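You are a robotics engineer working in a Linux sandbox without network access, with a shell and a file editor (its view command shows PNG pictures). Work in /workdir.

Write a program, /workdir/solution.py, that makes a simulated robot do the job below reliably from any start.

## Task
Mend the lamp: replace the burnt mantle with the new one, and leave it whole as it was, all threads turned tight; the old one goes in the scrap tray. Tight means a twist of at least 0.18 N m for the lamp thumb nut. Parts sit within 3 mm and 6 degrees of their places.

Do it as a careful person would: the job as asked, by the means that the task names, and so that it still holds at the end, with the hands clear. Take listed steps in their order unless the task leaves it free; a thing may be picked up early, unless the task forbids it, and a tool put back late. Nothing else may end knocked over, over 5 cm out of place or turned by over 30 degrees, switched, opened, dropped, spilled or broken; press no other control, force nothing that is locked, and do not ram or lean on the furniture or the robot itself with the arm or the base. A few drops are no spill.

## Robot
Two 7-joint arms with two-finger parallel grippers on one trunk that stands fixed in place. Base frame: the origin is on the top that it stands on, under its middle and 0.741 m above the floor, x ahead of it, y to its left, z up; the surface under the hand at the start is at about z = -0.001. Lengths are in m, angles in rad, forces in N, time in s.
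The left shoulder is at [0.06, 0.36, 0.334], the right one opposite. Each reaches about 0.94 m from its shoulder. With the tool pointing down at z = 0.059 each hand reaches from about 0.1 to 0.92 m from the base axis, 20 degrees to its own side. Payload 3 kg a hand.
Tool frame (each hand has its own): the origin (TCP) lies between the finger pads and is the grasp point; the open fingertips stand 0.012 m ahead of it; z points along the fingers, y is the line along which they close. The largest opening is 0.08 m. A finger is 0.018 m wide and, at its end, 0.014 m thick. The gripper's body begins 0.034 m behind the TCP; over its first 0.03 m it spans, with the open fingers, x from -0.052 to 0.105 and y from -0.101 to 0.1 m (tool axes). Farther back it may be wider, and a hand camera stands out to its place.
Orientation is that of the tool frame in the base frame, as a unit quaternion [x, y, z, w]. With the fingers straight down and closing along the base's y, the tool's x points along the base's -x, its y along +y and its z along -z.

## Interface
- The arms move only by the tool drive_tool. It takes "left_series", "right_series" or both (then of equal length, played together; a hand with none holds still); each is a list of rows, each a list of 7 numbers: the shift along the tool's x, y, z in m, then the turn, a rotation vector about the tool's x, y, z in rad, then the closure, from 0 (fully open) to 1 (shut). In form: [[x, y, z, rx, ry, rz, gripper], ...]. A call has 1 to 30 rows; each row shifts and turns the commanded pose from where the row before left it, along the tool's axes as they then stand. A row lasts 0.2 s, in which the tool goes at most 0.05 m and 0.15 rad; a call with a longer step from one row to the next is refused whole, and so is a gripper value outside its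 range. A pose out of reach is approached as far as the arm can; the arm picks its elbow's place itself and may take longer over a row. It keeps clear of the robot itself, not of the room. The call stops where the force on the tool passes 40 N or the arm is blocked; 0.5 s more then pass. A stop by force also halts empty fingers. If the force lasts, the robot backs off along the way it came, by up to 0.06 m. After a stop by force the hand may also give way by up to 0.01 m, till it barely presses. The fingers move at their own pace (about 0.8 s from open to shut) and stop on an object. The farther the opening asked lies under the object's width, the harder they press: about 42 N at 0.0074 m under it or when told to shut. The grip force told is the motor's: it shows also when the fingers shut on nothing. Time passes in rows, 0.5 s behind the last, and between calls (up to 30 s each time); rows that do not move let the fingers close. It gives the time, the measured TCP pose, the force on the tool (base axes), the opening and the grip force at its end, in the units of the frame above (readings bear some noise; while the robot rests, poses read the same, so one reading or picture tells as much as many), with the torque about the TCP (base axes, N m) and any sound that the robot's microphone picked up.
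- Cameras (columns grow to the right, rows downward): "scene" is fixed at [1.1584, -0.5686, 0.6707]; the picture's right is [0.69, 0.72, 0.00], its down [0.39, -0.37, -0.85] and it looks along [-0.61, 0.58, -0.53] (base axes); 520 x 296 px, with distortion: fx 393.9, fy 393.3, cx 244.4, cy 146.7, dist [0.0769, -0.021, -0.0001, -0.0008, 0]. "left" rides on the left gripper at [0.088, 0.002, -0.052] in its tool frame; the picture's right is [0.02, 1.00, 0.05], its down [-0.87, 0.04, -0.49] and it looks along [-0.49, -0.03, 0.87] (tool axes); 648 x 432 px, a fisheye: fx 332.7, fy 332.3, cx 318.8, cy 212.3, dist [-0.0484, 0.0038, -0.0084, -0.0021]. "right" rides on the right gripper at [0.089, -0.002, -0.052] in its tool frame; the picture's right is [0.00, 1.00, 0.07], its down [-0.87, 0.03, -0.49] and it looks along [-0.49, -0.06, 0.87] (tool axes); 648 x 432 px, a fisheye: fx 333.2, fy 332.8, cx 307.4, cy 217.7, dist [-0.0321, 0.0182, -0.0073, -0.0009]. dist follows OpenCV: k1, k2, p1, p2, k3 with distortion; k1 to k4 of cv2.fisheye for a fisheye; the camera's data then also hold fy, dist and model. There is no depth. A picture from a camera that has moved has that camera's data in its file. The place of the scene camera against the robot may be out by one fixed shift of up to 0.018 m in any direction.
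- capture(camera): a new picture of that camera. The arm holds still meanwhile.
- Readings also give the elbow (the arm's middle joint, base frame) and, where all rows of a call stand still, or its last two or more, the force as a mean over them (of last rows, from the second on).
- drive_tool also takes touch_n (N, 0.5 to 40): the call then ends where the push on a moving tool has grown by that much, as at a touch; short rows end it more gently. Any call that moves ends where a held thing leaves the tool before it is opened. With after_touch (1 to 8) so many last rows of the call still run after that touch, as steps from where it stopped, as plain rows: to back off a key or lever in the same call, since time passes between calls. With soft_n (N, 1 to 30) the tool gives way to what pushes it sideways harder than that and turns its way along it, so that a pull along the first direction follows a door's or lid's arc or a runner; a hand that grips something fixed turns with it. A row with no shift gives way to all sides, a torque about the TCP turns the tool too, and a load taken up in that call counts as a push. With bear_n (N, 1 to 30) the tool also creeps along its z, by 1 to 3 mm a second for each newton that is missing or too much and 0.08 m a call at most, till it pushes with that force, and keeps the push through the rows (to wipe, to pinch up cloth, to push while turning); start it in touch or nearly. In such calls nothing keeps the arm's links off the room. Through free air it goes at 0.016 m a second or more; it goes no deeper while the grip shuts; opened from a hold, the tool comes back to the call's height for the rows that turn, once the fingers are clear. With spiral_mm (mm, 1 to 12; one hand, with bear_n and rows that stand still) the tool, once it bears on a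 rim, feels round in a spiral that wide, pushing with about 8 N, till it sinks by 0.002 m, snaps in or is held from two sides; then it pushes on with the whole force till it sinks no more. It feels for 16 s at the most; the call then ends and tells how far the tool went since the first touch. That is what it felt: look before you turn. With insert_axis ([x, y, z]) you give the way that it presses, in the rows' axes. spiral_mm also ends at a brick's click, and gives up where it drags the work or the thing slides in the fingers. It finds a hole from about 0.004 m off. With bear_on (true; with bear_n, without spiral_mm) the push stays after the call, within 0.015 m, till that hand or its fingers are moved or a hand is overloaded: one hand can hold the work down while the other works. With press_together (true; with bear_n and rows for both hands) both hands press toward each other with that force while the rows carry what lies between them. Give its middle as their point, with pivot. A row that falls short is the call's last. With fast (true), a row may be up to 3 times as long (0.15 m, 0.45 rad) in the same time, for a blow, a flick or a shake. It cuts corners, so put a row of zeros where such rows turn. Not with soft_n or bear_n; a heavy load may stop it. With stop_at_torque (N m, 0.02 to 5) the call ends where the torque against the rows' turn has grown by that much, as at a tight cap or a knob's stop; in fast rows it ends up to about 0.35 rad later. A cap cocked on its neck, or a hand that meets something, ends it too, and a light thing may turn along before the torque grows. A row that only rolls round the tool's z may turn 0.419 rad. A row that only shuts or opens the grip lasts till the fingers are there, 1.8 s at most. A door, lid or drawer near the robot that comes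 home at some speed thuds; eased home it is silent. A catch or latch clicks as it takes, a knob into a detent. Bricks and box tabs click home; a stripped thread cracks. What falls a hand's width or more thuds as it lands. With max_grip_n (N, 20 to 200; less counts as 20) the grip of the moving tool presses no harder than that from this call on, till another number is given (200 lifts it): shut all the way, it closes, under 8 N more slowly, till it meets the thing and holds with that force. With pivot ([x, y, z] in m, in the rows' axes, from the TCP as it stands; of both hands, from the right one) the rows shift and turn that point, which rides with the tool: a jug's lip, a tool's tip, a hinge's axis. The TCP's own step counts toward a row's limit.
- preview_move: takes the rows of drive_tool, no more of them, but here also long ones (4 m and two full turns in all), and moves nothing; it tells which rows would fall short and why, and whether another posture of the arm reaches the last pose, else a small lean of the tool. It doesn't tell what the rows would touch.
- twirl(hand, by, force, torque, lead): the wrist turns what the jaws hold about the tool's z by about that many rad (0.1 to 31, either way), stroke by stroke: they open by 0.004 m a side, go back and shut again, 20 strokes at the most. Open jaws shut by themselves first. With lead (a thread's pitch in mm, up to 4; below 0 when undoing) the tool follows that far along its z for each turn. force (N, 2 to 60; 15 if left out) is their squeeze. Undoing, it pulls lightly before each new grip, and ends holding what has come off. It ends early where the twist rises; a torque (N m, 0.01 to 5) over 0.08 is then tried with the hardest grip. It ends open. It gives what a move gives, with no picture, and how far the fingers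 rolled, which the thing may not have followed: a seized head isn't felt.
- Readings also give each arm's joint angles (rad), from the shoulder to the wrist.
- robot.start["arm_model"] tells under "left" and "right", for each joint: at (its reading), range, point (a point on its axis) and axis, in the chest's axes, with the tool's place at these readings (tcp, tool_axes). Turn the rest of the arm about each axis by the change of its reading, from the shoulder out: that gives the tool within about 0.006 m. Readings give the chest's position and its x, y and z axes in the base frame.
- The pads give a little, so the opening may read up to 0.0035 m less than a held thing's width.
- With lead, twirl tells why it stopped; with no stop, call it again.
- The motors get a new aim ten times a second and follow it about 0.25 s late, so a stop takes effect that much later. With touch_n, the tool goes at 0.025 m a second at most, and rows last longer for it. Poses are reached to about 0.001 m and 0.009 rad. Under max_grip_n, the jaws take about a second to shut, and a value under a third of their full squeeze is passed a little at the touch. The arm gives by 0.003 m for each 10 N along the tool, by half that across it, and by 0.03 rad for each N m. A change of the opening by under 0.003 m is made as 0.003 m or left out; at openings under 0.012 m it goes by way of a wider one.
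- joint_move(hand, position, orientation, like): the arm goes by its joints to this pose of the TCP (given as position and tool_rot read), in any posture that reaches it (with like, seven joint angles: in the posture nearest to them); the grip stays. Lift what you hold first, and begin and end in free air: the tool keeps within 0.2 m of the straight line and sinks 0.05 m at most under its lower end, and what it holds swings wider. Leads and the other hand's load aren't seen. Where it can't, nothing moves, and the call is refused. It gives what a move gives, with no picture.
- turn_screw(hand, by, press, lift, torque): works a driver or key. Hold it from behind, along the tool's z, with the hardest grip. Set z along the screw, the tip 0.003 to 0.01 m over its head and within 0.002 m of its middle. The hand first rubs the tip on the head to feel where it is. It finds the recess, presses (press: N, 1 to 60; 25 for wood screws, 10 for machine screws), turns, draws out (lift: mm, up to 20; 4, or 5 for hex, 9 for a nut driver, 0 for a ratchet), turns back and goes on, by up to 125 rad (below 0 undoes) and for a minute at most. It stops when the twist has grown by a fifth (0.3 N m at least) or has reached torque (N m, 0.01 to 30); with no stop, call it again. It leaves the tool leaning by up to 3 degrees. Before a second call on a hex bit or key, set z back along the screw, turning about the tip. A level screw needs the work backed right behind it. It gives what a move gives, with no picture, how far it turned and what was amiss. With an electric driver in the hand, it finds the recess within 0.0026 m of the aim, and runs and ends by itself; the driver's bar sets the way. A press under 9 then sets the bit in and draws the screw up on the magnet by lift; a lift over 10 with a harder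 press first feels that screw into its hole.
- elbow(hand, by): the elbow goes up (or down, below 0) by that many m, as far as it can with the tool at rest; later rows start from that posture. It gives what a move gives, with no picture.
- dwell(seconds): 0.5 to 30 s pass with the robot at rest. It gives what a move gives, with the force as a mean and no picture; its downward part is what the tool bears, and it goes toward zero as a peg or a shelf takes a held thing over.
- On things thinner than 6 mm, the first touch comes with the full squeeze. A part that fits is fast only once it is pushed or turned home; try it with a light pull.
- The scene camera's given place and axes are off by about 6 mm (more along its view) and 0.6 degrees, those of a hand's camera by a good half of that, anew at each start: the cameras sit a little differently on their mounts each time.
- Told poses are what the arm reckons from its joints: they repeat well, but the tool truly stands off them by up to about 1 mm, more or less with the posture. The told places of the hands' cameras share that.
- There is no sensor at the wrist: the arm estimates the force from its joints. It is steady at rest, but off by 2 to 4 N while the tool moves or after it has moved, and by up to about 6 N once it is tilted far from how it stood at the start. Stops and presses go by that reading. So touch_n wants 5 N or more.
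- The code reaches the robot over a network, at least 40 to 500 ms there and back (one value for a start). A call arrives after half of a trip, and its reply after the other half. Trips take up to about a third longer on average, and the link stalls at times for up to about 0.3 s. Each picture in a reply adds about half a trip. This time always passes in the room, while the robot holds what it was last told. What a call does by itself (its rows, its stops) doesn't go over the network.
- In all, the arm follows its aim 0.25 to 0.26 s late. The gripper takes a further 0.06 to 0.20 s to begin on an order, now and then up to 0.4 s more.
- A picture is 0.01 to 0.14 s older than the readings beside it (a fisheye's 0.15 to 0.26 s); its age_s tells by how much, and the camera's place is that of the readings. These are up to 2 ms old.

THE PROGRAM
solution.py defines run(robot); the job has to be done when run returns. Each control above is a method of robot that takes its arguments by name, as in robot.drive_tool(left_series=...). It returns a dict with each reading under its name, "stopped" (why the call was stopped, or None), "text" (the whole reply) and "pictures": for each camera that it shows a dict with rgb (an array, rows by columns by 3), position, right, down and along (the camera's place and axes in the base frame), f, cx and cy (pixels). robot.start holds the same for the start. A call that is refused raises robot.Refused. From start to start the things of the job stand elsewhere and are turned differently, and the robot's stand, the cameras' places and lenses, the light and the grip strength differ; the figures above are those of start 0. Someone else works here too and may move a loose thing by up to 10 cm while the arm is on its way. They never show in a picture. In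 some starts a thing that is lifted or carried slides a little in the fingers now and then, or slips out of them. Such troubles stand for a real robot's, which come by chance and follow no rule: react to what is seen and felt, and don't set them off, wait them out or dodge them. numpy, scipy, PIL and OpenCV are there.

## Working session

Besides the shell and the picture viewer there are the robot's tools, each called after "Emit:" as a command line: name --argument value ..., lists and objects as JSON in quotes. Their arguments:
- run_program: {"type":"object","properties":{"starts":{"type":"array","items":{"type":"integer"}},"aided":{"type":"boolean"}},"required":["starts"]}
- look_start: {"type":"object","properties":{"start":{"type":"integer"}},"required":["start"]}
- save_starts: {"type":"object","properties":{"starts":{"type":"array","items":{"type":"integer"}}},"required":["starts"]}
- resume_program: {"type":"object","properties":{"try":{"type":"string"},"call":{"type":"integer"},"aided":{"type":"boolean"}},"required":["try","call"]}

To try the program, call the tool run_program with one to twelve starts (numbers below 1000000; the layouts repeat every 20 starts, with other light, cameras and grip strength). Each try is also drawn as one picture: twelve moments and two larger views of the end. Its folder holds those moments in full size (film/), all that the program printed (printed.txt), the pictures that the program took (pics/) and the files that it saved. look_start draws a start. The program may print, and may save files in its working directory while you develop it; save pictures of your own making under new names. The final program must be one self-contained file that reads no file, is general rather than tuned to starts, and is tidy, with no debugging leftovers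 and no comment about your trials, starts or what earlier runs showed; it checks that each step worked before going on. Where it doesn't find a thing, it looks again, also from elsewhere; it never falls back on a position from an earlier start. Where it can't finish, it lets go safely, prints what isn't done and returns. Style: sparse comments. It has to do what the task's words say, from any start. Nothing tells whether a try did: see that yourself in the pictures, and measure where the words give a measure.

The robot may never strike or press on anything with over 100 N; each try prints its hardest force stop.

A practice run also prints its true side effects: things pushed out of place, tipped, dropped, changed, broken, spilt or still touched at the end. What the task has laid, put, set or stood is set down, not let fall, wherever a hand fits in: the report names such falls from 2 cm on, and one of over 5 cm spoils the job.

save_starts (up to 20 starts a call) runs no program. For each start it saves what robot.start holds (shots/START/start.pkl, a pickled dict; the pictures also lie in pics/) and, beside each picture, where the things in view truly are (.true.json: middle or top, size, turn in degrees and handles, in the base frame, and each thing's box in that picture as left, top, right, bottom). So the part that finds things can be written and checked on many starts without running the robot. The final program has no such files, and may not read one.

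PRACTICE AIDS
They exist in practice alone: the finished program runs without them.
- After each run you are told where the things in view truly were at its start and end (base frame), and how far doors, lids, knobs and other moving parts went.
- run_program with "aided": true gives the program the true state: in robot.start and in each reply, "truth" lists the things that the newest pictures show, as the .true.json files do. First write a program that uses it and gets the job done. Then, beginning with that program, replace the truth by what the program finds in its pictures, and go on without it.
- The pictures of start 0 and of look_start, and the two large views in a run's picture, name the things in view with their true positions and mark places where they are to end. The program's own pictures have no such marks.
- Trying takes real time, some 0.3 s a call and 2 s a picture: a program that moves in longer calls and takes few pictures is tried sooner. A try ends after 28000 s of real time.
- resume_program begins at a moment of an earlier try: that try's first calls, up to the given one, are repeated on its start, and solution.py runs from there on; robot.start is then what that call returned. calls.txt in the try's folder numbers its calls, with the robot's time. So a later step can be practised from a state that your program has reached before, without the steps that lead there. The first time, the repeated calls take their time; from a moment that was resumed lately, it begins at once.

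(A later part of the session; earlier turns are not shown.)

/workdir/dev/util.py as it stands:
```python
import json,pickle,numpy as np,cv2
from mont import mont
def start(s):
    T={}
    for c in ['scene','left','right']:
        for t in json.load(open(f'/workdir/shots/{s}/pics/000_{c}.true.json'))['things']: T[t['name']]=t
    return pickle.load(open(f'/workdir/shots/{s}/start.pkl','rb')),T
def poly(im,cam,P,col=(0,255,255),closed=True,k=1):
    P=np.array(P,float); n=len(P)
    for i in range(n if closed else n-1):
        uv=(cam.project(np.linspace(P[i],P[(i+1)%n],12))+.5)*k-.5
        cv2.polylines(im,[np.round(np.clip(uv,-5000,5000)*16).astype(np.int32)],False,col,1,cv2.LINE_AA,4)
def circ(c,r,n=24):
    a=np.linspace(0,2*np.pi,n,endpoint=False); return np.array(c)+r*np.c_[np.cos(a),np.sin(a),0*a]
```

```bash
cd /workdir/dev; cat x_log.py x_aided.py x_quiet.py data.py t_plan.py ed.py
```

```text
import pickle, copy, time
np.set_printoptions(precision=4, suppress=True, linewidth=200)
NOW = [0.0]
CALLS = [0]
def note(*a):
    print("%6.1f #%d" % (NOW[0], CALLS[0]), *a)
TRUE = {"thumb nut": "lamp thumb nut", "hood": "lamp hood", "globe": "lamp globe", "burnt mantle": "burnt mantle", "new mantle": "new mantle"}
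def truth(r):
    t = r.get('truth') or []
    t = t['things'] if isinstance(t, dict) else t
    return {x['name']: x for x in t}
class Spy:
    def __init__(s, robot):
        s._r = robot; s.start = robot.start; s.Refused = robot.Refused
    def __getattr__(s, name):
        f = getattr(s._r, name)
        def call(**k):
            r = f(**k); CALLS[0] += 1
            NOW[0] = r.get('t', NOW[0])
            if name != 'capture':
                extra = [l[:170] for l in r['text'].split('\n') if l and not l.startswith(('left', 'right', 'chest', 't:')) and 'changed by as much' not in l]
                if extra: note('      !', name, ' | '.join(extra))
            return r
        return call
_run = run
def run(robot):
    _run(Spy(robot))
    note('end, cpu %.0f' % time.process_time())

class Eyes:
    def __init__(s, robot, bench):
        s.robot, s.bench, s.T, s.log = robot, bench, truth(robot.start), []
        pickle.dump(robot.start, open('start.pkl', 'wb'))
    def first_views(s, arms): return []
    def capture(s, arm, held, grip, tag):
        r = s.robot.capture(camera=arm.hand); T = truth(r); b = s.bench
        for n, t in T.items():
            k = 'centre' if 'centre' in t else 'top'
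            if n in s.T and norm(np.array(t[k]) - s.T[n][k]) > 0.004 and not (held and TRUE[held.name] == n) and n != getattr(s, 'lastheld', None):
                note('   MOVED', n, s.T[n][k], t[k], s.T[n]['yaw'], t['yaw'], t.get('tilt'))
        s.lastheld = held and TRUE[held.name]
        s.T.update(T)
        s.log.append(dict(n=CALLS[0], tag=tag, hand=arm.hand, p=arm.pose.p, R=arm.pose.R, yaw=arm.pose.yaw, width=arm.width, q=arm.joints, held=held and held.name,
                          grip=grip and tuple(grip), T=T, all=dict(s.T), fitted=[p.name for p in b.fitted], slack=b.slack, t=NOW[0]))
        pickle.dump(s.log, open('log.pkl', 'wb'))
        if 'nut' in tag or tag in ('tighten', 'done'):
            N, L = s.T['lamp thumb nut'], s.T['paraffin lamp']
            note('   ', tag, 'nut gap %.1f' % (1e3 * (N['foot_top_z'][0] - s.T['lamp hood']['foot_top_z'][1])), 'slack %.1f' % (1e3 * b.slack), 'rel yaw', (N['yaw'] - L['yaw']) % 360, 'lamp yaw', L['yaw'], L['centre'])
        return View(r['pictures'][arm.hand], arm.pose, arm.width)
    def survey(s, views):
        b, T = s.bench, s.T
        L = T['paraffin lamp']; b.scale = (T['lamp hood']['foot_top_z'][1] + L['foot_top_z'][1] + T['lamp globe']['foot_top_z'][1] - 3 * L['foot_top_z'][0]) / (0.1729 + ROD_TOP + 0.1469)
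        b.lamp = at_height(T['lamp hood']['centre'], L['foot_top_z'][0])
        s.off = spin(-np.radians(L['yaw']) * UP) @ (b.lamp - L['centre'])
        F = T['leaflet']; W = F['size'][0]; y = np.radians(F['yaw'])
        b.leaflet = leaflet_blocks(b.on_table(F['centre']) - 0.229 * W * heading(y + np.pi / 2), y, W)
        s.tray(None); s.part(None, FRESH)
        b.table = Table((views[0::2], views[1::2]), b.lamp[2])
        note('scale %.3f' % b.scale, b.lamp)
    def calibrate(s, views):
        s.bench.slack = max(0, s.T['lamp thumb nut']['foot_top_z'][0] - s.T['lamp hood']['foot_top_z'][1])
    def lamp(s, view):
        L = s.T['paraffin lamp']; s.bench.lamp = s.bench.on_table(L['centre'] + spin(np.radians(L['yaw']) * UP) @ s.off)
    def tray(s, view):
        t = s.T['scrap']; s.bench.tray = Block(s.bench.on_table(t['top']) + TRAY[2] * UP, spin(np.radians(t['yaw']) * UP), TRAY)
    def part(s, view, part):
        t = s.T[TRUE[part.name]]
        s.bench.loose[part] = Place(s.bench.on_table(t['centre']), UP if t['tilt'] < 10 else heading(0))
    def held(s, view, part, grip):
        pose = view.tool
        t = s.T[TRUE[part.name]]
        new = Place(np.array(t['centre']) - s.bench.scale * part.height / 2 * UP).seen_from(pose)
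        note('   held', part.name, 'off mm', 1e3 * (new.foot - grip.foot), 'tilt', t['tilt'], 'lean', pose.lean[1])
        return new if norm(new.axis - grip.axis) < 0.05 else grip
    def search(s, job, part):
        s.robot.dwell(seconds=2)
        for a in job.arms: s.capture(a, None, None, 'search')
        s.T.update(truth(s.robot.capture(camera='scene')))
        t = s.T[TRUE[part.name]]
        note('DROPPED', t)
        if norm((t['centre'] - s.bench.lamp)[:2]) < 0.01: s.bench.fitted.append(part)
        else: s.part(None, part)

_note=note; LINES=[]
def note(*a):
    LINES.append('%6.1f #%d '%(NOW[0],CALLS[0])+' '.join(map(str,a))); open('notes.txt','w').write('\n'.join(LINES)+'\n')

import os,glob,json,pickle,types,sys,time
exec(''.join(open('/workdir/dev/'+f).read() for f in sorted(os.listdir('/workdir/dev')) if f[0]=='p' and f[1].isdigit()))
from util import poly,circ; from mont import mont; from cam import load
np.set_printoptions(precision=2,suppress=True,linewidth=200)
def note(*a): pass
def run_data(d):
    d='/workdir/runs/'+d if not d.startswith('/') else d
    L=pickle.load(open(d+'/log.pkl','rb')); S=pickle.load(open(d+'/start.pkl','rb'))
    fs=sorted([f for f in glob.glob(d+'/pics/*.png') if not os.path.basename(f).startswith('000')],key=lambda f:int(os.path.basename(f).split('_')[0]))
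    i=0
    for e in L:
        while not fs[i].endswith(e['hand']+'.png'): i+=1
        e['file']=fs[i]; i+=1
    return S,L
def view_of(e):
    return View(load(e['file']),Pose.of(e['p'],e['R'],e['yaw']),e['width'])
def start_views(S):
    return [View(S['pictures']['scene'])]+[View(S['pictures'][h],Pose.of(np.array(S[h+'_position']),Rotation.from_quat(S[h+'_tool_rot']).as_matrix(),0),0.08) for h in ('left','right')]
def bgr(v): return np.uint8(v.rgb[:,:,::-1]).copy()
from data import *
exec(open('x_log.py').read().split('_run = run')[0]+open('x_aided.py').read())
np.set_printoptions(precision=2)
os.chdir('/tmp')
class FArm(Arm):
    def set(s,pose,q): s.joints=q; s.pose=s.aim=pose
    def swing(s,pose,q): NOW[0]+=1.1+np.abs(q-s.joints).max()/0.7; s.set(pose,q)
    def drive(s,poses,**k):
        for p in poses[::3]+poses[-1:]: s.set(p,s.kin.approach(s.joints[None],p.p[None],p.R[None],2)[0][0])
    def open(s,width=OPENING): s.width=width
    def shut(s,squeeze=20): pass
class FEyes(Eyes):
    def capture(s,*a): return None
    def lamp(s,v): pass
    def held(s,v,p,g): return g
class FJob(Job):
    def take(s,part,grip,squeeze=20): s.arm.width=s.bench.scale*part.width; return Job.take(s,part,grip)
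    def touch_down(s,goal,enough=1): s.arm.move(goal); return 0
    def comes_away(s): return True
    def survey(s): pass
Arm=FArm; Eyes=FEyes
OUT=[]
def note(*a):
    if a[0]=='travel': OUT.append('%.0f/%d'%(1e3*float(a[3].split()[1]),a[4]))
    if a[0]=='   spot' : OUT.append('%s%.0f'%(a[1][0],min(a[2])[0]))
for d in sys.argv[1:]:
    S,L=run_data(d); t0=time.time(); NOW[0]=0; OUT.clear()
    J=FJob(types.SimpleNamespace(start=S)); J.eyes.T=L[3]['all']; J.eyes.survey([view_of(e) for e in L[:4]]); J.eyes.part=lambda *a:None
    for a,e in zip(J.arms,L[2:4]): a.set(Pose.of(e['p'],e['R'],e['yaw']),e['q'])
    pl=J.plan
    def plan(): r=pl(); OUT.append('%s %s'%(J.arm.hand,r[:2])); return r
    J.plan=plan
    try: J.run()
    except Failed as e: OUT.append('FAILED %s'%e)
    print(d.split('_')[-1],'t%.0f cpu%.0f'%(NOW[0],time.time()-t0),' '.join(OUT),flush=True)
import re
def rep(f, old, new, n=1):
    s=open(f).read(); assert s.count(old)>=1, ('missing', old[:60]); assert n!=1 or s.count(old)==1, ('many',old[:60])
    open(f,'w').write(s.replace(old,new))
def fun(f, name, new):
    """replace def/class `name` (any indentation) by new text"""
    s=open(f).read()
    ms=list(re.finditer(r'^( *)(def|class) %s\b'%name,s,re.M)); assert len(ms)==1,(name,len(ms)); m=ms[0]
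    ind=len(m.group(1)); e=re.search(r'\n+(?= {0,%d}[^ \n])'%ind,s[m.end():]); end=m.end()+e.start() if e else len(s.rstrip('\n'))
    if new is None: open(f,'w').write(s[:m.start()].rstrip('\n')+s[end:])
    else: open(f,'w').write(s[:m.start()]+new.strip('\n')+s[end:])
```

```bash
cd /workdir/dev; sed -i '1s/.*/exec(open("data.py").read())/' t_plan.py; time (ls -d /workdir/runs/013* | xargs -P2 -n3 python3 t_plan.py)
```

```text
start100 t87 cpu39 left [0. 0.] 34/1 34/2 34/2 34/2 34/2 29/2 g1 t1 30/2 21/2 g1 h2 32/2 20/2 g1 26/2 20/2 26/2 26/2 18/2 20/2 16/2 20/2 23/2 21/2 19/2
start103 t86 cpu41 left [0. 0.] 33/1 33/2 33/2 33/2 33/2 30/2 g1 t3 28/2 21/2 g1 h2 33/2 20/2 g1 25/2 20/2 21/2 24/2 18/2 20/2 15/2 20/2 24/2 21/2 19/2
start104 t90 cpu38 left [0. 0.] 33/1 33/2 33/2 33/2 33/2 28/2 g1 t1 30/2 21/2 g2 h2 32/2 20/2 g2 26/2 20/2 25/2 26/2 18/2 20/2 16/2 20/2 23/2 21/2 19/2
start101 t87 cpu41 left [0. 0.] 33/1 33/2 33/2 33/2 33/2 29/2 g1 t1 29/2 21/2 g1 h2 32/2 20/2 g1 25/2 20/2 23/2 25/2 18/2 20/2 15/2 20/2 23/2 21/2 19/2
start105 t89 cpu31 left [0. 0.] 33/1 33/2 33/2 33/2 33/2 29/2 g1 t1 28/2 21/2 g1 h2 33/2 20/2 g1 25/2 20/2 21/2 24/2 18/2 20/2 15/2 20/2 24/2 21/2 19/2
start102 t85 cpu35 left [0. 0.] 33/1 33/2 33/2 33/2 33/2 28/2 g1 t2 29/2 21/2 g2 h2 32/2 20/2 g2 26/2 20/2 23/2 25/2 18/2 20/2 16/2 20/2 23/3 21/2 19/2
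start106 t88 cpu32 left [0. 0.] 33/1 33/2 33/2 33/2 33/2 29/2 g1 t3 29/2 21/2 g1 h2 32/2 20/2 g1 25/2 20/2 23/2 25/2 18/2 20/2 15/2 20/2 23/2 21/2 19/2
start109 t88 cpu34 left [0. 0.] 33/1 33/2 33/2 33/2 33/2 30/2 g1 t2 29/2 21/2 g1 h3 32/2 20/2 g1 25/2 20/2 21/2 24/2 18/2 20/2 15/2 20/2 24/2 21/2 19/2
start107 t92 cpu38 right [0. 0.] 33/1 33/2 33/2 33/2 33/2 28/2 g2 t1 28/2 21/2 g1 h2 32/2 20/2 g1 25/2 20/2 21/2 25/2 18/2 20/2 15/2 20/2 24/2 21/2 19/2
start110 t104 cpu35 right [0. 0.] 33/1 33/2 33/2 33/2 33/2 28/2 g1 t3 30/2 21/2 g1 h4 32/2 20/2 g1 26/2 20/2 24/2 26/2 18/2 20/2 16/2 20/2 23/2 21/2 19/2
start108 t85 cpu40 right [0. 0.] 33/1 33/2 33/2 33/2 33/2 28/2 g1 t1 29/2 21/2 g1 h2 32/2 20/2 g1 25/2 20/2 22/2 25/2 18/2 20/2 15/2 20/2 23/2 21/2 19/2
start119 t107 cpu42 right [ 0.1  -0.06] 33/1 33/2 33/2 33/2 33/2 29/2 29/1 g2 t2 30/2 21/2 g2 h2 32/2 20/2 g2 26/2 20/2 25/2 13/2 18/2 20/2 16/2 20/1 23/2 21/2 19/2 28/2
real	3m47.423s
user	6m55.299s
sys	0m25.098s
```

```bash
cd /workdir/dev; cat p0_head.py p1_motion.py p2_arm.py p3_bench.py p4_view.py p5_job.py x_log.py x_aided.py x_quiet.py > ../solution.py
```

```text
(no output)
```

Emit:
run_program --starts '[111,112,113,114,115,116,117,118,120,127,130,139]' --aided true

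```text
start 111: the program ran to its end; ended at 598 s after 493 calls; force stops 0; side effects: pl hood is still touched; picture: runs/014_start111/film.png
truly, at the start (base frame, m): paraffin lamp middle [0.501, -0.102, 0.103], turned 44.0 degrees; new mantle middle [0.479, 0.016, 0.021], turned -82.0 degrees; lamp globe middle [0.494, -0.109, 0.127], turned 44.0 degrees; lamp hood middle [0.494, -0.109, 0.178], turned 44.0 degrees; lamp thumb nut middle [0.494, -0.109, 0.204], turned 44.0 degrees; burnt mantle middle [0.494, -0.109, 0.128], turned 44.0 degrees; scrap top [0.765, 0.158, 0.001], turned 28.0 degrees; leaflet middle [0.39, 0.222, 0.137], turned 17.0 degrees
truly, at the end (base frame, m): paraffin lamp middle [0.502, -0.103, 0.104], turned 43.0 degrees; new mantle middle [0.495, -0.11, 0.129], turned -102.0 degrees; lamp globe middle [0.496, -0.111, 0.128], turned -148.0 degrees; lamp hood middle [0.497, -0.11, 0.183], turned 16.0 degrees; lamp thumb nut middle [0.363, -0.231, 0.005], turned -74.0 degrees; burnt mantle middle [0.761, 0.151, 0.025], turned 82.0 degrees; scrap top [0.765, 0.158, 0.001], turned 28.0 degrees; leaflet middle [0.39, 0.222, 0.137], turned 17.0 degrees; scrap tray middle [0.765, 0.158, 0.01], turned 28.0 degrees
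Not done: the hood does not go on

start 112: the program ran to its end; ended at 534 s after 301 calls; force stops 0; side effects: none; picture: runs/014_start112/film.png
truly, at the start (base frame, m): paraffin lamp middle [0.471, -0.046, 0.099], turned -139.0 degrees; new mantle middle [0.688, -0.056, 0.019], turned 32.0 degrees; lamp globe middle [0.478, -0.04, 0.123], turned -139.0 degrees; lamp hood middle [0.478, -0.04, 0.173], turned -139.0 degrees; lamp thumb nut middle [0.478, -0.04, 0.199], turned 178.0 degrees; burnt mantle middle [0.478, -0.04, 0.124], turned -139.0 degrees; scrap top [0.214, -0.083, 0.0], turned 169.0 degrees; leaflet middle [0.532, -0.359, 0.139], turned 153.0 degrees
truly, at the end (base frame, m): paraffin lamp middle [0.472, -0.041, 0.099], turned -178.0 degrees; lamp globe middle [0.481, -0.04, 0.123], turned 109.0 degrees; lamp hood middle [0.482, -0.04, 0.173], turned 136.0 degrees; lamp thumb nut middle [0.481, -0.041, 0.198], turned 113.0 degrees; burnt mantle middle [0.22, -0.075, 0.023], turned -150.0 degrees; scrap top [0.214, -0.083, 0.0], turned 169.0 degrees

start 113: the program ran to its end; ended at 578 s after 326 calls; force stops 0; side effects: none; picture: runs/014_start113/film.png
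truly, at the start (base frame, m): paraffin lamp middle [0.515, 0.008, 0.103], turned -23.0 degrees; new mantle middle [0.33, 0.025, 0.022], turned -41.0 degrees; lamp globe middle [0.506, 0.012, 0.127], turned -23.0 degrees; lamp hood middle [0.506, 0.012, 0.178], turned -23.0 degrees; lamp thumb nut middle [0.506, 0.012, 0.204], turned -23.0 degrees; scrap top [0.758, 0.12, 0.002], turned 23.0 degrees; leaflet middle [0.482, 0.337, 0.132], turned 12.0 degrees; scrap tray middle [0.758, 0.12, 0.011], turned 23.0 degrees
truly, at the end (base frame, m): paraffin lamp middle [0.515, 0.008, 0.103], turned -22.0 degrees; lamp globe middle [0.507, 0.012, 0.127], turned -142.0 degrees; lamp hood middle [0.507, 0.012, 0.178], turned 33.0 degrees; lamp thumb nut middle [0.506, 0.012, 0.204], turned 123.0 degrees; burnt mantle middle [0.738, 0.123, 0.025], turned 155.0 degrees; scrap top [0.758, 0.12, 0.002], turned 23.0 degrees

start 114: the program ran to its end; ended at 517 s after 367 calls; force stops 0; side effects: none; picture: runs/014_start114/film.png
truly, at the start (base frame, m): paraffin lamp middle [0.588, -0.045, 0.091], turned -43.0 degrees; new mantle middle [0.433, -0.139, 0.018], turned 73.0 degrees; lamp globe middle [0.581, -0.04, 0.112], turned -43.0 degrees; lamp hood middle [0.581, -0.04, 0.158], turned -43.0 degrees; lamp thumb nut middle [0.581, -0.04, 0.183], turned -130.0 degrees; burnt mantle middle [0.581, -0.04, 0.113], turned -43.0 degrees; scrap top [0.801, 0.065, 0.001], turned 8.0 degrees; leaflet middle [0.462, 0.229, 0.133], turned 8.0 degrees
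truly, at the end (base frame, m): paraffin lamp middle [0.576, -0.044, 0.091], turned -159.0 degrees; new mantle middle [0.584, -0.042, 0.113], turned -21.0 degrees; lamp globe middle [0.584, -0.04, 0.112], turned 179.0 degrees; lamp hood middle [0.584, -0.041, 0.158], turned 89.0 degrees; lamp thumb nut middle [0.584, -0.041, 0.181], turned 29.0 degrees; burnt mantle middle [0.795, 0.063, 0.022], turned -89.0 degrees; scrap top [0.801, 0.065, 0.001], turned 8.0 degrees; leaflet middle [0.462, 0.229, 0.133], turned 8.0 degrees

start 115: the program ran to its end; ended at 468 s after 294 calls; force stops 0; side effects: none; picture: runs/014_start115/film.png
truly, at the start (base frame, m): paraffin lamp middle [0.608, 0.087, 0.091], turned 53.0 degrees; new mantle middle [0.515, -0.105, 0.019], turned 113.0 degrees; lamp globe middle [0.603, 0.081, 0.112], turned 53.0 degrees; lamp hood middle [0.603, 0.081, 0.156], turned 53.0 degrees; lamp thumb nut middle [0.603, 0.081, 0.179], turned 53.0 degrees; burnt mantle middle [0.603, 0.081, 0.113], turned 53.0 degrees; scrap top [0.796, 0.093, 0.003], turned 4.0 degrees; leaflet middle [0.559, 0.288, 0.13], turned 12.0 degrees
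truly, at the end (base frame, m): paraffin lamp middle [0.605, 0.089, 0.091], turned 77.0 degrees; lamp globe middle [0.603, 0.081, 0.112], turned 35.0 degrees; lamp hood middle [0.603, 0.081, 0.156], turned -8.0 degrees; lamp thumb nut middle [0.603, 0.08, 0.179], turned -43.0 degrees; burnt mantle middle [0.806, 0.099, 0.023], turned -33.0 degrees; scrap top [0.796, 0.093, 0.003], turned 4.0 degrees; leaflet middle [0.559, 0.288, 0.13], turned 12.0 degrees; scrap tray middle [0.796, 0.093, 0.012], turned 4.0 degrees

start 116: the program ran to its end; ended at 472 s after 299 calls; force stops 0; side effects: none; picture: runs/014_start116/film.png
truly, at the start (base frame, m): paraffin lamp middle [0.562, -0.139, 0.101], turned -25.0 degrees; new mantle middle [0.403, -0.169, 0.019], turned -141.0 degrees; lamp globe middle [0.553, -0.135, 0.125], turned -25.0 degrees; lamp hood middle [0.553, -0.135, 0.176], turned -25.0 degrees; lamp thumb nut middle [0.553, -0.135, 0.203], turned 71.0 degrees; burnt mantle middle [0.553, -0.135, 0.126], turned -25.0 degrees; scrap top [0.777, 0.15, 0.0], turned 1.0 degrees; leaflet middle [0.455, 0.186, 0.126], turned 8.0 degrees
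truly, at the end (base frame, m): paraffin lamp middle [0.562, -0.139, 0.101], turned -24.0 degrees; new mantle middle [0.552, -0.135, 0.126], turned -129.0 degrees; lamp globe middle [0.553, -0.135, 0.125], turned -32.0 degrees; lamp hood middle [0.553, -0.134, 0.176], turned 146.0 degrees; lamp thumb nut middle [0.553, -0.135, 0.203], turned 159.0 degrees; burnt mantle middle [0.792, 0.156, 0.013], turned -95.0 degrees; scrap top [0.777, 0.15, 0.0], turned 1.0 degrees

start 117: the program ran to its end; ended at 488 s after 329 calls; force stops 0; side effects: none; picture: runs/014_start117/film.png
truly, at the start (base frame, m): paraffin lamp middle [0.659, -0.111, 0.098], turned -2.0 degrees; new mantle middle [0.462, -0.179, 0.018], turned -64.0 degrees; lamp globe middle [0.65, -0.111, 0.121], turned -2.0 degrees; lamp hood middle [0.65, -0.111, 0.171], turned -2.0 degrees; lamp thumb nut middle [0.65, -0.111, 0.197], turned 80.0 degrees; burnt mantle middle [0.65, -0.111, 0.122], turned -2.0 degrees; scrap top [0.855, 0.069, -0.001], turned 13.0 degrees; leaflet middle [0.525, 0.136, 0.135], turned -3.0 degrees
truly, at the end (base frame, m): paraffin lamp middle [0.66, -0.11, 0.098], turned -1.0 degrees; new mantle middle [0.651, -0.11, 0.122], turned -63.0 degrees; lamp globe middle [0.651, -0.109, 0.121], turned 170.0 degrees; lamp hood middle [0.651, -0.11, 0.171], turned -4.0 degrees; lamp thumb nut middle [0.651, -0.11, 0.197], turned -140.0 degrees; burnt mantle middle [0.864, 0.06, 0.012], turned -112.0 degrees; scrap top [0.855, 0.066, -0.001], turned 13.0 degrees; leaflet middle [0.525, 0.136, 0.135], turned -3.0 degrees

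start 118: the program ran to its end; ended at 621 s after 358 calls; force stops 1, the hardest at 40 N; side effects: none; picture: runs/014_start118/film.png
truly, at the start (base frame, m): paraffin lamp middle [0.496, -0.072, 0.097], turned 44.0 degrees; new mantle middle [0.246, -0.192, 0.016], turned 75.0 degrees; lamp globe middle [0.489, -0.078, 0.121], turned 44.0 degrees; lamp hood middle [0.489, -0.078, 0.172], turned 44.0 degrees; lamp thumb nut middle [0.489, -0.078, 0.198], turned 44.0 degrees; burnt mantle middle [0.489, -0.078, 0.122], turned 44.0 degrees; scrap top [0.729, 0.048, -0.004], turned -3.0 degrees; leaflet middle [0.498, 0.269, 0.134], turned 6.0 degrees; scrap tray middle [0.729, 0.048, 0.006], turned -3.0 degrees
truly, at the end (base frame, m): paraffin lamp middle [0.496, -0.071, 0.097], turned 44.0 degrees; new mantle middle [0.489, -0.077, 0.122], turned 126.0 degrees; lamp globe middle [0.489, -0.078, 0.121], turned 150.0 degrees; lamp hood middle [0.489, -0.077, 0.172], turned -139.0 degrees; lamp thumb nut middle [0.489, -0.077, 0.198], turned -93.0 degrees; burnt mantle middle [0.712, 0.04, 0.02], turned -23.0 degrees; scrap top [0.729, 0.048, -0.004], turned -3.0 degrees

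start 120: the program ran to its end; ended at 622 s after 428 calls; force stops 2, the hardest at 66 N; side effects: none; picture: runs/014_start120/film.png
truly, at the start (base frame, m): paraffin lamp middle [0.543, 0.052, 0.09], turned 66.0 degrees; new mantle middle [0.633, -0.098, 0.019], turned -12.0 degrees; lamp globe middle [0.54, 0.044, 0.111], turned 66.0 degrees; lamp hood middle [0.54, 0.044, 0.156], turned 66.0 degrees; lamp thumb nut middle [0.54, 0.044, 0.179], turned 66.0 degrees; burnt mantle middle [0.54, 0.044, 0.112], turned 66.0 degrees; scrap top [0.836, 0.051, 0.002], turned -8.0 degrees; leaflet middle [0.518, 0.32, 0.141], turned 0.0 degrees
truly, at the end (base frame, m): paraffin lamp middle [0.543, 0.05, 0.09], turned 58.0 degrees; lamp globe middle [0.539, 0.043, 0.111], turned -27.0 degrees; lamp hood middle [0.538, 0.044, 0.156], turned -108.0 degrees; lamp thumb nut middle [0.538, 0.043, 0.179], turned 164.0 degrees; burnt mantle middle [0.845, 0.058, 0.023], turned -71.0 degrees; scrap top [0.836, 0.051, 0.002], turned -8.0 degrees; leaflet middle [0.518, 0.32, 0.141], turned 0.0 degrees

start 127: the program ran to its end; ended at 533 s after 320 calls; force stops 0; side effects: none; picture: runs/014_start127/film.png
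truly, at the start (base frame, m): paraffin lamp middle [0.499, -0.076, 0.101], turned -159.0 degrees; new mantle middle [0.627, 0.108, 0.021], turned 90.0 degrees; lamp globe middle [0.508, -0.073, 0.124], turned -159.0 degrees; lamp hood middle [0.508, -0.073, 0.174], turned -159.0 degrees; lamp thumb nut middle [0.508, -0.073, 0.2], turned -159.0 degrees; burnt mantle middle [0.508, -0.073, 0.125], turned -159.0 degrees; scrap top [0.325, -0.034, 0.001], turned -179.0 degrees; leaflet middle [0.637, -0.29, 0.134], turned 174.0 degrees
truly, at the end (base frame, m): paraffin lamp middle [0.497, -0.076, 0.101], turned -157.0 degrees; new mantle middle [0.506, -0.073, 0.125], turned 38.0 degrees; lamp globe middle [0.507, -0.072, 0.124], turned 81.0 degrees; lamp hood middle [0.506, -0.073, 0.174], turned -118.0 degrees; lamp thumb nut middle [0.506, -0.072, 0.2], turned -6.0 degrees; burnt mantle middle [0.32, -0.028, 0.024], turned -48.0 degrees; scrap top [0.325, -0.034, 0.001], turned -179.0 degrees; leaflet middle [0.637, -0.29, 0.134], turned 174.0 degrees; scrap tray middle [0.325, -0.034, 0.011], turned -179.0 degrees

start 130: the program ran to its end; ended at 431 s after 274 calls; force stops 0; side effects: none; picture: runs/014_start130/film.png
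truly, at the start (base frame, m): paraffin lamp middle [0.284, 0.257, 0.086], turned -144.0 degrees; new mantle middle [0.302, 0.143, 0.014], turned -25.0 degrees; lamp globe middle [0.291, 0.262, 0.107], turned -144.0 degrees; lamp hood middle [0.291, 0.262, 0.153], turned -144.0 degrees; lamp thumb nut middle [0.291, 0.262, 0.177], turned -2.0 degrees; burnt mantle middle [0.291, 0.262, 0.108], turned -144.0 degrees; scrap top [0.386, -0.049, -0.003], turned -94.0 degrees; leaflet middle [0.566, 0.192, 0.13], turned -66.0 degrees; scrap tray middle [0.386, -0.049, 0.006], turned -94.0 degrees
truly, at the end (base frame, m): paraffin lamp middle [0.285, 0.252, 0.086], turned -125.0 degrees; new mantle middle [0.29, 0.259, 0.108], turned 6.0 degrees; lamp globe middle [0.29, 0.259, 0.107], turned -125.0 degrees; lamp hood middle [0.29, 0.259, 0.153], turned -150.0 degrees; lamp thumb nut middle [0.29, 0.259, 0.176], turned 23.0 degrees; burnt mantle middle [0.373, -0.063, 0.017], turned 45.0 degrees; scrap top [0.386, -0.049, -0.003], turned -94.0 degrees; leaflet middle [0.566, 0.192, 0.13], turned -66.0 degrees

start 139: the program ran to its end; ended at 170 s after 92 calls; force stops 0; side effects: none; picture: runs/014_start139/film.png
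truly, at the start (base frame, m): paraffin lamp middle [0.188, 0.129, 0.085], turned -62.0 degrees; new mantle middle [0.067, 0.24, 0.013], turned 2.0 degrees; lamp globe middle [0.184, 0.137, 0.106], turned -62.0 degrees; lamp hood middle [0.184, 0.137, 0.151], turned -62.0 degrees; lamp thumb nut middle [0.184, 0.137, 0.175], turned -73.0 degrees; burnt mantle middle [0.184, 0.137, 0.107], turned -62.0 degrees; scrap top [0.349, -0.1, -0.004], turned -92.0 degrees; leaflet middle [0.572, 0.272, 0.122], turned -104.0 degrees; scrap tray middle [0.349, -0.1, 0.006], turned -92.0 degrees
truly, at the end (base frame, m): paraffin lamp middle [0.284, 0.075, 0.085], turned -44.0 degrees; new mantle middle [0.067, 0.24, 0.013], turned 2.0 degrees; lamp globe middle [0.278, 0.082, 0.106], turned -45.0 degrees; lamp hood middle [0.278, 0.081, 0.151], turned -42.0 degrees; lamp thumb nut middle [0.354, 0.102, 0.0], turned 81.0 degrees; scrap top [0.349, -0.1, -0.004], turned -92.0 degrees; leaflet middle [0.572, 0.272, 0.122], turned -104.0 degrees
Not done: the thumb nut lies on its side
```

```bash
cd /workdir/runs; cat 014_start114/notes.txt | cut -c1-210 | grep -v travel | head -150
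```

```text
   9.8 #8 scale 1.023 [ 0.581 -0.04  -0.003]
   9.8 #8 plan left [0. 0. 0.] 2.5 0.1
   9.8 #8 plan left [ 0.03  -0.052  0.   ] 12.3 0.2
   9.8 #8 plan left [-0.   -0.06  0.  ] 12.4 0.2
   9.8 #8 plan right [0. 0. 0.] 7.4 0.1
   9.8 #8 plan right [-0.   -0.11  0.  ] 13.2 0.1
   9.8 #8 plan right [ 0.08   -0.1386  0.    ] 13.5 0.1
  67.5 #32    take thumb nut 0.0252 [-1.3  1.6  0.4]
  67.5 #33     nut gripped nut gap 2.0 slack 2.0 rel yaw 273.0 lamp yaw -43.0 [0.588, -0.045, 0.091]
  70.8 #35    loosened [ 0.5815 -0.04    0.1895] [-5.3  5.3 12. ] [-0.01 -0.12 -0.05]
  70.8 #36     nut loosened nut gap 2.0 slack 2.0 rel yaw 317.0 lamp yaw -43.0 [0.588, -0.046, 0.091]
  76.3 #41    take thumb nut 0.0259 [-1.3  0.   0.1]
  79.5 #42    stroke 5.10 [ 0.5815 -0.0396  0.1915] [-2.2  0.1 -0.2] [ 0.03 -0.35 -0.11] [ 1.035  0.522 -0.431  1.765  0.265  0.916  1.599] None
  79.5 #43     nut stroke nut gap 3.0 slack 2.9 rel yaw 242.0 lamp yaw -43.0 [0.588, -0.046, 0.091]
  86.1 #47    take thumb nut 0.0257 [0.6 1.5 0.1]
  89.2 #48    stroke 5.10 [ 0.581 -0.04   0.193] [0.4 2.5 1.4] [-0.02 -0.2  -0.04] [ 1.035  0.517 -0.429  1.772  0.262  0.906  1.595] None
  89.2 #49     nut stroke nut gap 4.0 slack 3.9 rel yaw 175.0 lamp yaw -43.0 [0.588, -0.046, 0.091]
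  95.8 #53    take thumb nut 0.0262 [-2.2  0.6  1.5]
  99.0 #54    stroke 5.10 [ 0.5811 -0.0398  0.1931] [-0.7  1.2  1.7] [ 0.07 -0.18 -0.02] [ 1.045  0.52  -0.445  1.766  0.276  0.915  1.585] None
  99.0 #55     nut stroke nut gap 5.0 slack 4.8 rel yaw 107.0 lamp yaw -43.0 [0.588, -0.046, 0.091]
 105.0 #58    take thumb nut 0.0259 [-0.8  1.4  1.7]
 108.1 #59    stroke 5.10 [ 0.5813 -0.0398  0.1948] [-0.7 -0.2  1.1] [-0.04 -0.13 -0.05] [ 1.031  0.515 -0.428  1.766  0.262  0.916  1.59 ] None
 108.1 #60     nut stroke nut gap 6.0 slack 5.7 rel yaw 39.0 lamp yaw -43.0 [0.588, -0.046, 0.091]
 114.1 #63    take thumb nut 0.0254 [-1.6  0.3  1.6]
 117.3 #64    stroke 5.10 [ 0.5812 -0.0397  0.1957] [-1.  -0.8  1.1] [ 0.2  -0.19 -0.09] [ 1.037  0.513 -0.433  1.766  0.265  0.918  1.59 ] None
 117.3 #65     nut stroke nut gap 7.0 slack 6.6 rel yaw 331.0 lamp yaw -43.0 [0.588, -0.046, 0.091]
 118.1 #66    pull 0.1 1.1 [-0.1 -1.3 -5.8]
 125.5 #71    take thumb nut 0.0257 [-1.7  1.8  0.7]
 128.6 #72    stroke 5.10 [ 0.5815 -0.0395  0.1963] [-1.3  0.8  1.2] [-0.07 -0.25 -0.05] [ 1.033  0.513 -0.431  1.765  0.265  0.92   1.592] None
 128.6 #73     nut stroke nut gap 8.0 slack 7.6 rel yaw 263.0 lamp yaw -43.0 [0.588, -0.046, 0.091]
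 129.5 #74    pull 3.3 1.2 [-1.1  0.4  0.7]
 130.2 #75    pull 6.4 1.2 [-1.7  0.2  0.3]
 131.6 #77    held thumb nut off mm [-0.4004 -0.2555 -0.1046] tilt 0 lean 0.002749742742000135
 131.6 #77    spot globe [(1.1, 0.2), (1.3, 0.2), (1.6, 0.4), (1.4, 0.1), (1.5, 0.1), (1.6, 0.1)]
 131.6 #77    spot thumb nut [(2.0, 0.7), (1.8, 0.5), (2.3, 0.9), (1.6, 0.2), (2.1, 0.7), (2.9, 1.4)]
 137.2 #80    held thumb nut off mm [ 0.181   0.6487 -0.1016] tilt 0 lean 0.0019156355486330287
 140.2 #82    touch 0.6 mm [0.1524 0.8633] [-1.   0.4  0.9] 0.0257
 152.8 #93    take hood 0.0365 [-1.6 -0.7  1. ]
 155.3 #94    lifted None [-0.6  0.  -0.3] 0.0365
 155.3 #95    held hood off mm [-0.4827 -0.1008 -0.9979] tilt 0 lean -0.004135830294509113
 155.3 #95    spot globe [(1.1, 0.2), (1.3, 0.1), (1.6, 0.3), (1.4, 0.1), (1.5, 0.1), (1.6, 0.0)]
 155.3 #95    spot hood [(2.3, 0.8), (2.5, 0.9), (2.8, 1.0), (3.8, 1.8), (6.4, 4.4), (2.9, 0.4)]
 161.2 #98    held hood off mm [-0.5663  0.2463 -0.5931] tilt 0 lean -0.007263800067976503
 164.1 #100    touch 0.5 mm [0.8938 0.9795] [-1.1  0.3  0.3] 0.0365
 175.9 #110    take globe 0.0564 [-0.8  2.3  0.8]
 180.1 #111    lifted None [-0.4  1.6 -0.3] 0.0564
 180.1 #112    held globe off mm [-0.6625  0.1959 -0.3904] tilt 0 lean 0.7847737469634235
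 180.1 #112    spot globe [(1.1, 0.2), (1.6, 0.4), (2.1, 0.2), (2.0, 0.2), (2.1, 0.2), (2.3, 0.2)]
 188.3 #115    held globe off mm [ 0.6968 -0.0487 -0.0154] tilt 0 lean 0.782921851981644
 191.3 #117    touch 0.5 mm [0.6189 0.3477] [-3.1 -0.8 -0.9] 0.0564
 205.8 #129    take burnt mantle 0.0235 [-0.5 -1.7 -0.1]
 209.5 #130    lifted None [-1.2 -0.6 -1.2] 0.0235
 209.5 #131    held burnt mantle off mm [ 1.3323 -0.0791  0.199 ] tilt 0 lean 0.7902320441393025
 216.0 #134    held burnt mantle off mm [ 4.0079 -0.271   4.0551] tilt 17 lean 0.49246726248854006
 220.1 #136    touch 15.0 mm [0.2 0.2] [-1.6 -0.8  0.8] 0.0235
 232.6 #146    take new mantle 0.0233 [-1.4 -1.1 -0.7]
 233.9 #148    held new mantle off mm [ 1.2099  0.078  -0.9339] tilt 0 lean 0.7859933086137002
 236.7 #151    held new mantle off mm [-0.1315 -0.4045 -0.2604] tilt 0 lean 0.7889380133923711
 241.5 #156    touch 92.3 mm [ 0.3016 -0.5001] [-0.5 -1.6  0.3] 0.023
 242.3 #157    nudge 88.8 mm [ 0.  -1.5  0.1]
 246.7 #158    touch 56.7 mm [-0.5984 -0.1001] [-1.  -1.6 -0.3] 0.023
 247.5 #159    nudge 56.8 mm [-5.1  0.3  7.2]
 251.8 #164    touch 56.8 mm [-0.3984  0.3999] [-3.7 -0.6 -1.2] 0.023
 252.6 #165    nudge 56.9 mm [-5.2  0.2  5. ]
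 257.9 #171    touch 56.2 mm [-0.0984  0.307 ] [-1.4 -1.2 -1. ] 0.023
 258.6 #172    nudge 56.1 mm [-2.9  0.3  5.1]
 263.6 #178    touch 56.7 mm [-0.3984 -0.193 ] [-1.2 -1.5  1. ] 0.023
 264.4 #179    nudge 56.6 mm [-2.9 -1.2  5.8]
 268.0 #183    touch 56.7 mm [ 0.1016 -0.1001] [-1.7 -1.5  0.5] 0.023
 268.8 #184    nudge 56.6 mm [-3.3  0.2  6.7]
 274.1 #190    touch 56.3 mm [-0.4984  0.0927] [-1.8 -1.3  1.1] 0.023
 274.8 #191    nudge 56.7 mm [-5.   1.1  7.5]
 278.4 #195    touch 56.7 mm [-0.2984 -0.0073] [-3.   0.6  0.7] 0.023
 279.2 #196    nudge 57.0 mm [-5.2  1.9  6.4]
 284.4 #202    touch 56.9 mm [-0.4984 -0.0001] [-4.5 -2.2 -1.5] 0.023
 285.1 #203    nudge 56.7 mm [-6.4 -1.1  4.8]
 290.4 #209    touch 55.5 mm [-0.084   0.2999] [-2.3 -1.7 -1.5] 0.023
 291.1 #210    nudge 52.8 mm [-2.9 -2.7  0.4]
 292.9 #211    touch 46.2 mm [-0.184   0.2999] [-2.1 -1.   1. ] 0.023
 293.7 #212    nudge 46.2 mm [-4.4  1.2  7.3]
 303.6 #218    touch 0.5 mm [ 0.1016 -0.1858] [-1.9 -2.6  0. ] 0.023
 317.5 #231    take globe 0.0564 [-2.9 -0.8  0.6]
 318.8 #233    held globe off mm [ 0.7274 -0.3679  0.1478] tilt 0 lean 0.7845525672423693
 322.4 #236    held globe off mm [-0.1262  0.2633  0.4501] tilt 0 lean 0.786504656035537
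 338.7 #242    touch -0.2 mm [0.6055 0.293 ] [-1.4 -0.5 -0.5] 0.0564
 352.2 #255    take hood 0.037 [-2.1  0.4  1.5]
 353.6 #257    held hood off mm [ 0.2073  0.343  -0.3005] tilt 0 lean -0.00446126725924383
 357.3 #260    held hood off mm [-0.0203 -0.0257  0.0999] tilt 0 lean -0.00721324163449701
 363.6 #263    touch 13.0 mm [ 0.1    -0.2999] [-2.   0.9  0.8] 0.0367
 364.4 #264    nudge 10.1 mm [-2.4  1.4  1.2]
 366.7 #265    touch -0.4 mm [ 0.4    -0.1999] [-2.1  2.1  0.7] 0.0365
 380.2 #278    take thumb nut 0.0254 [-0.2  1.   0.8]
 381.6 #280    held thumb nut off mm [-0.2216  0.4774 -0.0046] tilt 1 lean 0.002719802770419423
 387.1 #283    held thumb nut off mm [-0.6522 -0.7404 -0.1029] tilt 1 lean 0.004457258586930645
 391.3 #287    touch -0.5 mm [-0.1019 -0.0981] [-0.9  0.6  0.6] 0.0252
 391.3 #288     nut on rod nut gap 8.0 slack 8.4 rel yaw 32.0 lamp yaw -43.0 [0.588, -0.046, 0.091]
 394.6 #289    stroke 5.10 [ 0.5821 -0.0426  0.1959] [-0.3 -1.2  1.1] [ 0.04 -0.42 -0.03] None
 394.6 #290     nut stroke nut gap 6.0 slack 7.5 rel yaw 104.0 lamp yaw -48.0 [0.588, -0.049, 0.092]
 401.3 #294    take thumb nut 0.0259 [ 0.4 -1.2  1. ]
 404.5 #295    stroke 5.10 [ 0.5809 -0.0407  0.196 ] [-3.9  1.4  3.6] [-0.04 -0.19 -0.05] None
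 404.5 #296     nut stroke nut gap 4.0 slack 6.5 rel yaw 181.0 lamp yaw -58.0 [0.586, -0.048, 0.092]
 410.9 #299    take thumb nut 0.0262 [-3.7  2.3  2.7]
 414.0 #300    stroke 5.10 [ 0.5821 -0.0406  0.1935] [1.4 2.5 1.4] [-0.04 -0.17 -0.18] None
 414.0 #301     nut stroke nut gap 5.0 slack 5.6 rel yaw 253.0 lamp yaw -62.0 [0.587, -0.048, 0.091]
 419.8 #304    take thumb nut 0.0257 [-0.2 -0.3  0.5]
 422.9 #305    stroke 5.10 [ 0.5824 -0.0412  0.1929] [ 0.9 -0.5  2.2] [-0.04 -0.24  0.05] None
 422.9 #306     nut stroke nut gap 3.0 slack 4.7 rel yaw 327.0 lamp yaw -63.0 [0.587, -0.048, 0.092]
 429.4 #310    take thumb nut 0.0257 [ 1.3 -0.7  0. ]
 432.6 #311    stroke 5.10 [ 0.5827 -0.0412  0.1924] [-1.1 -1.6  1.2] [-0.05 -0.57 -0.06] None
 432.6 #312     nut stroke nut gap 2.0 slack 3.8 rel yaw 36.0 lamp yaw -65.0 [0.586, -0.049, 0.092]
 439.3 #316    take thumb nut 0.0259 [-0.1 -0.7  1.7]
 442.5 #317    stroke 5.10 [ 0.5811 -0.0404  0.1916] [-2.6  1.2  0.1] [ 0.07 -0.12 -0.01] None
 442.5 #318     nut stroke nut gap 1.0 slack 2.8 rel yaw 111.0 lamp yaw -72.0 [0.583, -0.049, 0.091]
 448.4 #321    take thumb nut 0.0259 [-3.7  1.3  1.4]
 450.4 #322    stroke 2.47 [ 0.5809 -0.0414  0.1902] [-3.8  0.8  0.4] [-0.12 -0.32 -0.08] None
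 450.4 #323     nut stroke nut gap 1.0 slack 2.4 rel yaw 338.0 lamp yaw -73.0 [0.583, -0.048, 0.091]
 453.4 #326     nut nearly down nut gap 1.0 slack 2.4 rel yaw 338.0 lamp yaw -73.0 [0.583, -0.048, 0.091]
 454.5 #327    take thumb nut 0.0252 [-3.5  2.3  1.1]
 462.9 #330    tighten 2.99 [ 0.5827 -0.0399  0.1895] [-2.7  6.  11.1] 0.0 [-0.02 -0.06 -0.04] None
 462.9 #331     tighten nut gap 1.0 slack 1.8 rel yaw 166.0 lamp yaw -74.0 [0.585, -0.048, 0.091]
 470.6 #337    take thumb nut 0.0257 [-3.1  1.   0.6]
 480.3 #340    tighten 3.00 [ 0.5848 -0.0399  0.1896] [ 0.   5.2 10.6] -0.08 [-0.06 -0.25 -0.15] None
 480.3 #341     tighten nut gap 0.0 slack 1.3 rel yaw 357.0 lamp yaw -77.0 [0.587, -0.049, 0.092]
 486.8 #346    take thumb nut 0.0252 [ 0.9 -1.2  1.7]
 496.1 #349    tighten 3.00 [ 0.5845 -0.043   0.1893] [ 3.1 -2.8 12.1] -0.08 [-0.03 -0.43 -0.12] None
 496.1 #350    MOVED paraffin lamp [0.587, -0.049, 0.092] [0.585, -0.055, 0.092] -77.0 -88.0 1
 496.1 #350    MOVED new mantle [0.584, -0.041, 0.114] [0.584, -0.046, 0.114] 62.0 50.0 1
 496.1 #350    MOVED lamp globe [0.584, -0.041, 0.113] [0.584, -0.046, 0.113] 180.0 -110.0 1
 496.1 #350    MOVED lamp hood [0.584, -0.042, 0.158] [0.584, -0.046, 0.159] 55.0 160.0 1
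 496.1 #350     tighten nut gap -1.0 slack 0.8 rel yaw 204.0 lamp yaw -88.0 [0.585, -0.055, 0.092]
 501.8 #354    take thumb nut 0.0257 [ 0.8 -1.   1.9]
 507.1 #356       ! drive_tool stopped in row 16 (left hand): the torque grew by the amount asked; the commanded pose is now the measured one
 507.1 #356    tighten 1.42 [ 0.5816 -0.0412  0.1884] [-2.8  0.6  1.1] -0.05 [-0.07 -0.27  0.04] stopped in row 16 (left hand): the torque grew by the amount asked; the commanded pose is now the measured one
 507.1 #357    MOVED paraffin lamp [0.585, -0.055, 0.092] [0.572, -0.045, 0.091] -88.0 -149.0 0
 507.1 #357    MOVED new mantle [0.584, -0.046, 0.114] [0.58, -0.041, 0.113] 50.0 -11.0 0
 507.1 #357    MOVED lamp globe [0.584, -0.046, 0.113] [0.579, -0.039, 0.112] -110.0 -171.0 0
 507.1 #357    MOVED lamp hood [0.584, -0.046, 0.159] [0.58, -0.04, 0.158] 160.0 99.0 0
 507.1 #357     tighten nut gap 0.0 slack 0.5 rel yaw 188.0 lamp yaw -149.0 [0.572, -0.045, 0.091]
 510.5 #360    take thumb nut 0.0254 [-3.8  2.7  1.9]
 513.2 #362       ! drive_tool stopped in row 6 (left hand): the torque grew by the amount asked; the commanded pose is now the measured one
 513.2 #362    tighten 0.35 [ 0.5832 -0.042   0.1861] [-0.9 -0.3  1. ] -0.05 [-0.09 -0.16  0.06] stopped in row 6 (left hand): the torque grew by the amount asked; the commanded pose is now the measured one
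 513.2 #363    MOVED paraffin lamp [0.572, -0.045, 0.091] [0.576, -0.044, 0.091] -149.0 -159.0 0
 513.2 #363    MOVED new mantle [0.58, -0.041, 0.113] [0.584, -0.042, 0.113] -11.0 -21.0 0
 513.2 #363    MOVED lamp globe [0.579, -0.039, 0.112] [0.584, -0.04, 0.112] -171.0 179.0 0
 513.2 #363    MOVED lamp hood [0.58, -0.04, 0.158] [0.584, -0.041, 0.158] 99.0 89.0 0
 513.2 #363     tighten nut gap 0.0 slack 0.4 rel yaw 188.0 lamp yaw -159.0 [0.576, -0.044, 0.091]
 515.4 #366     done nut gap 0.0 slack 0.4 rel yaw 188.0 lamp yaw -159.0 [0.576, -0.044, 0.091]
 516.9 #367 end, cpu 45
```

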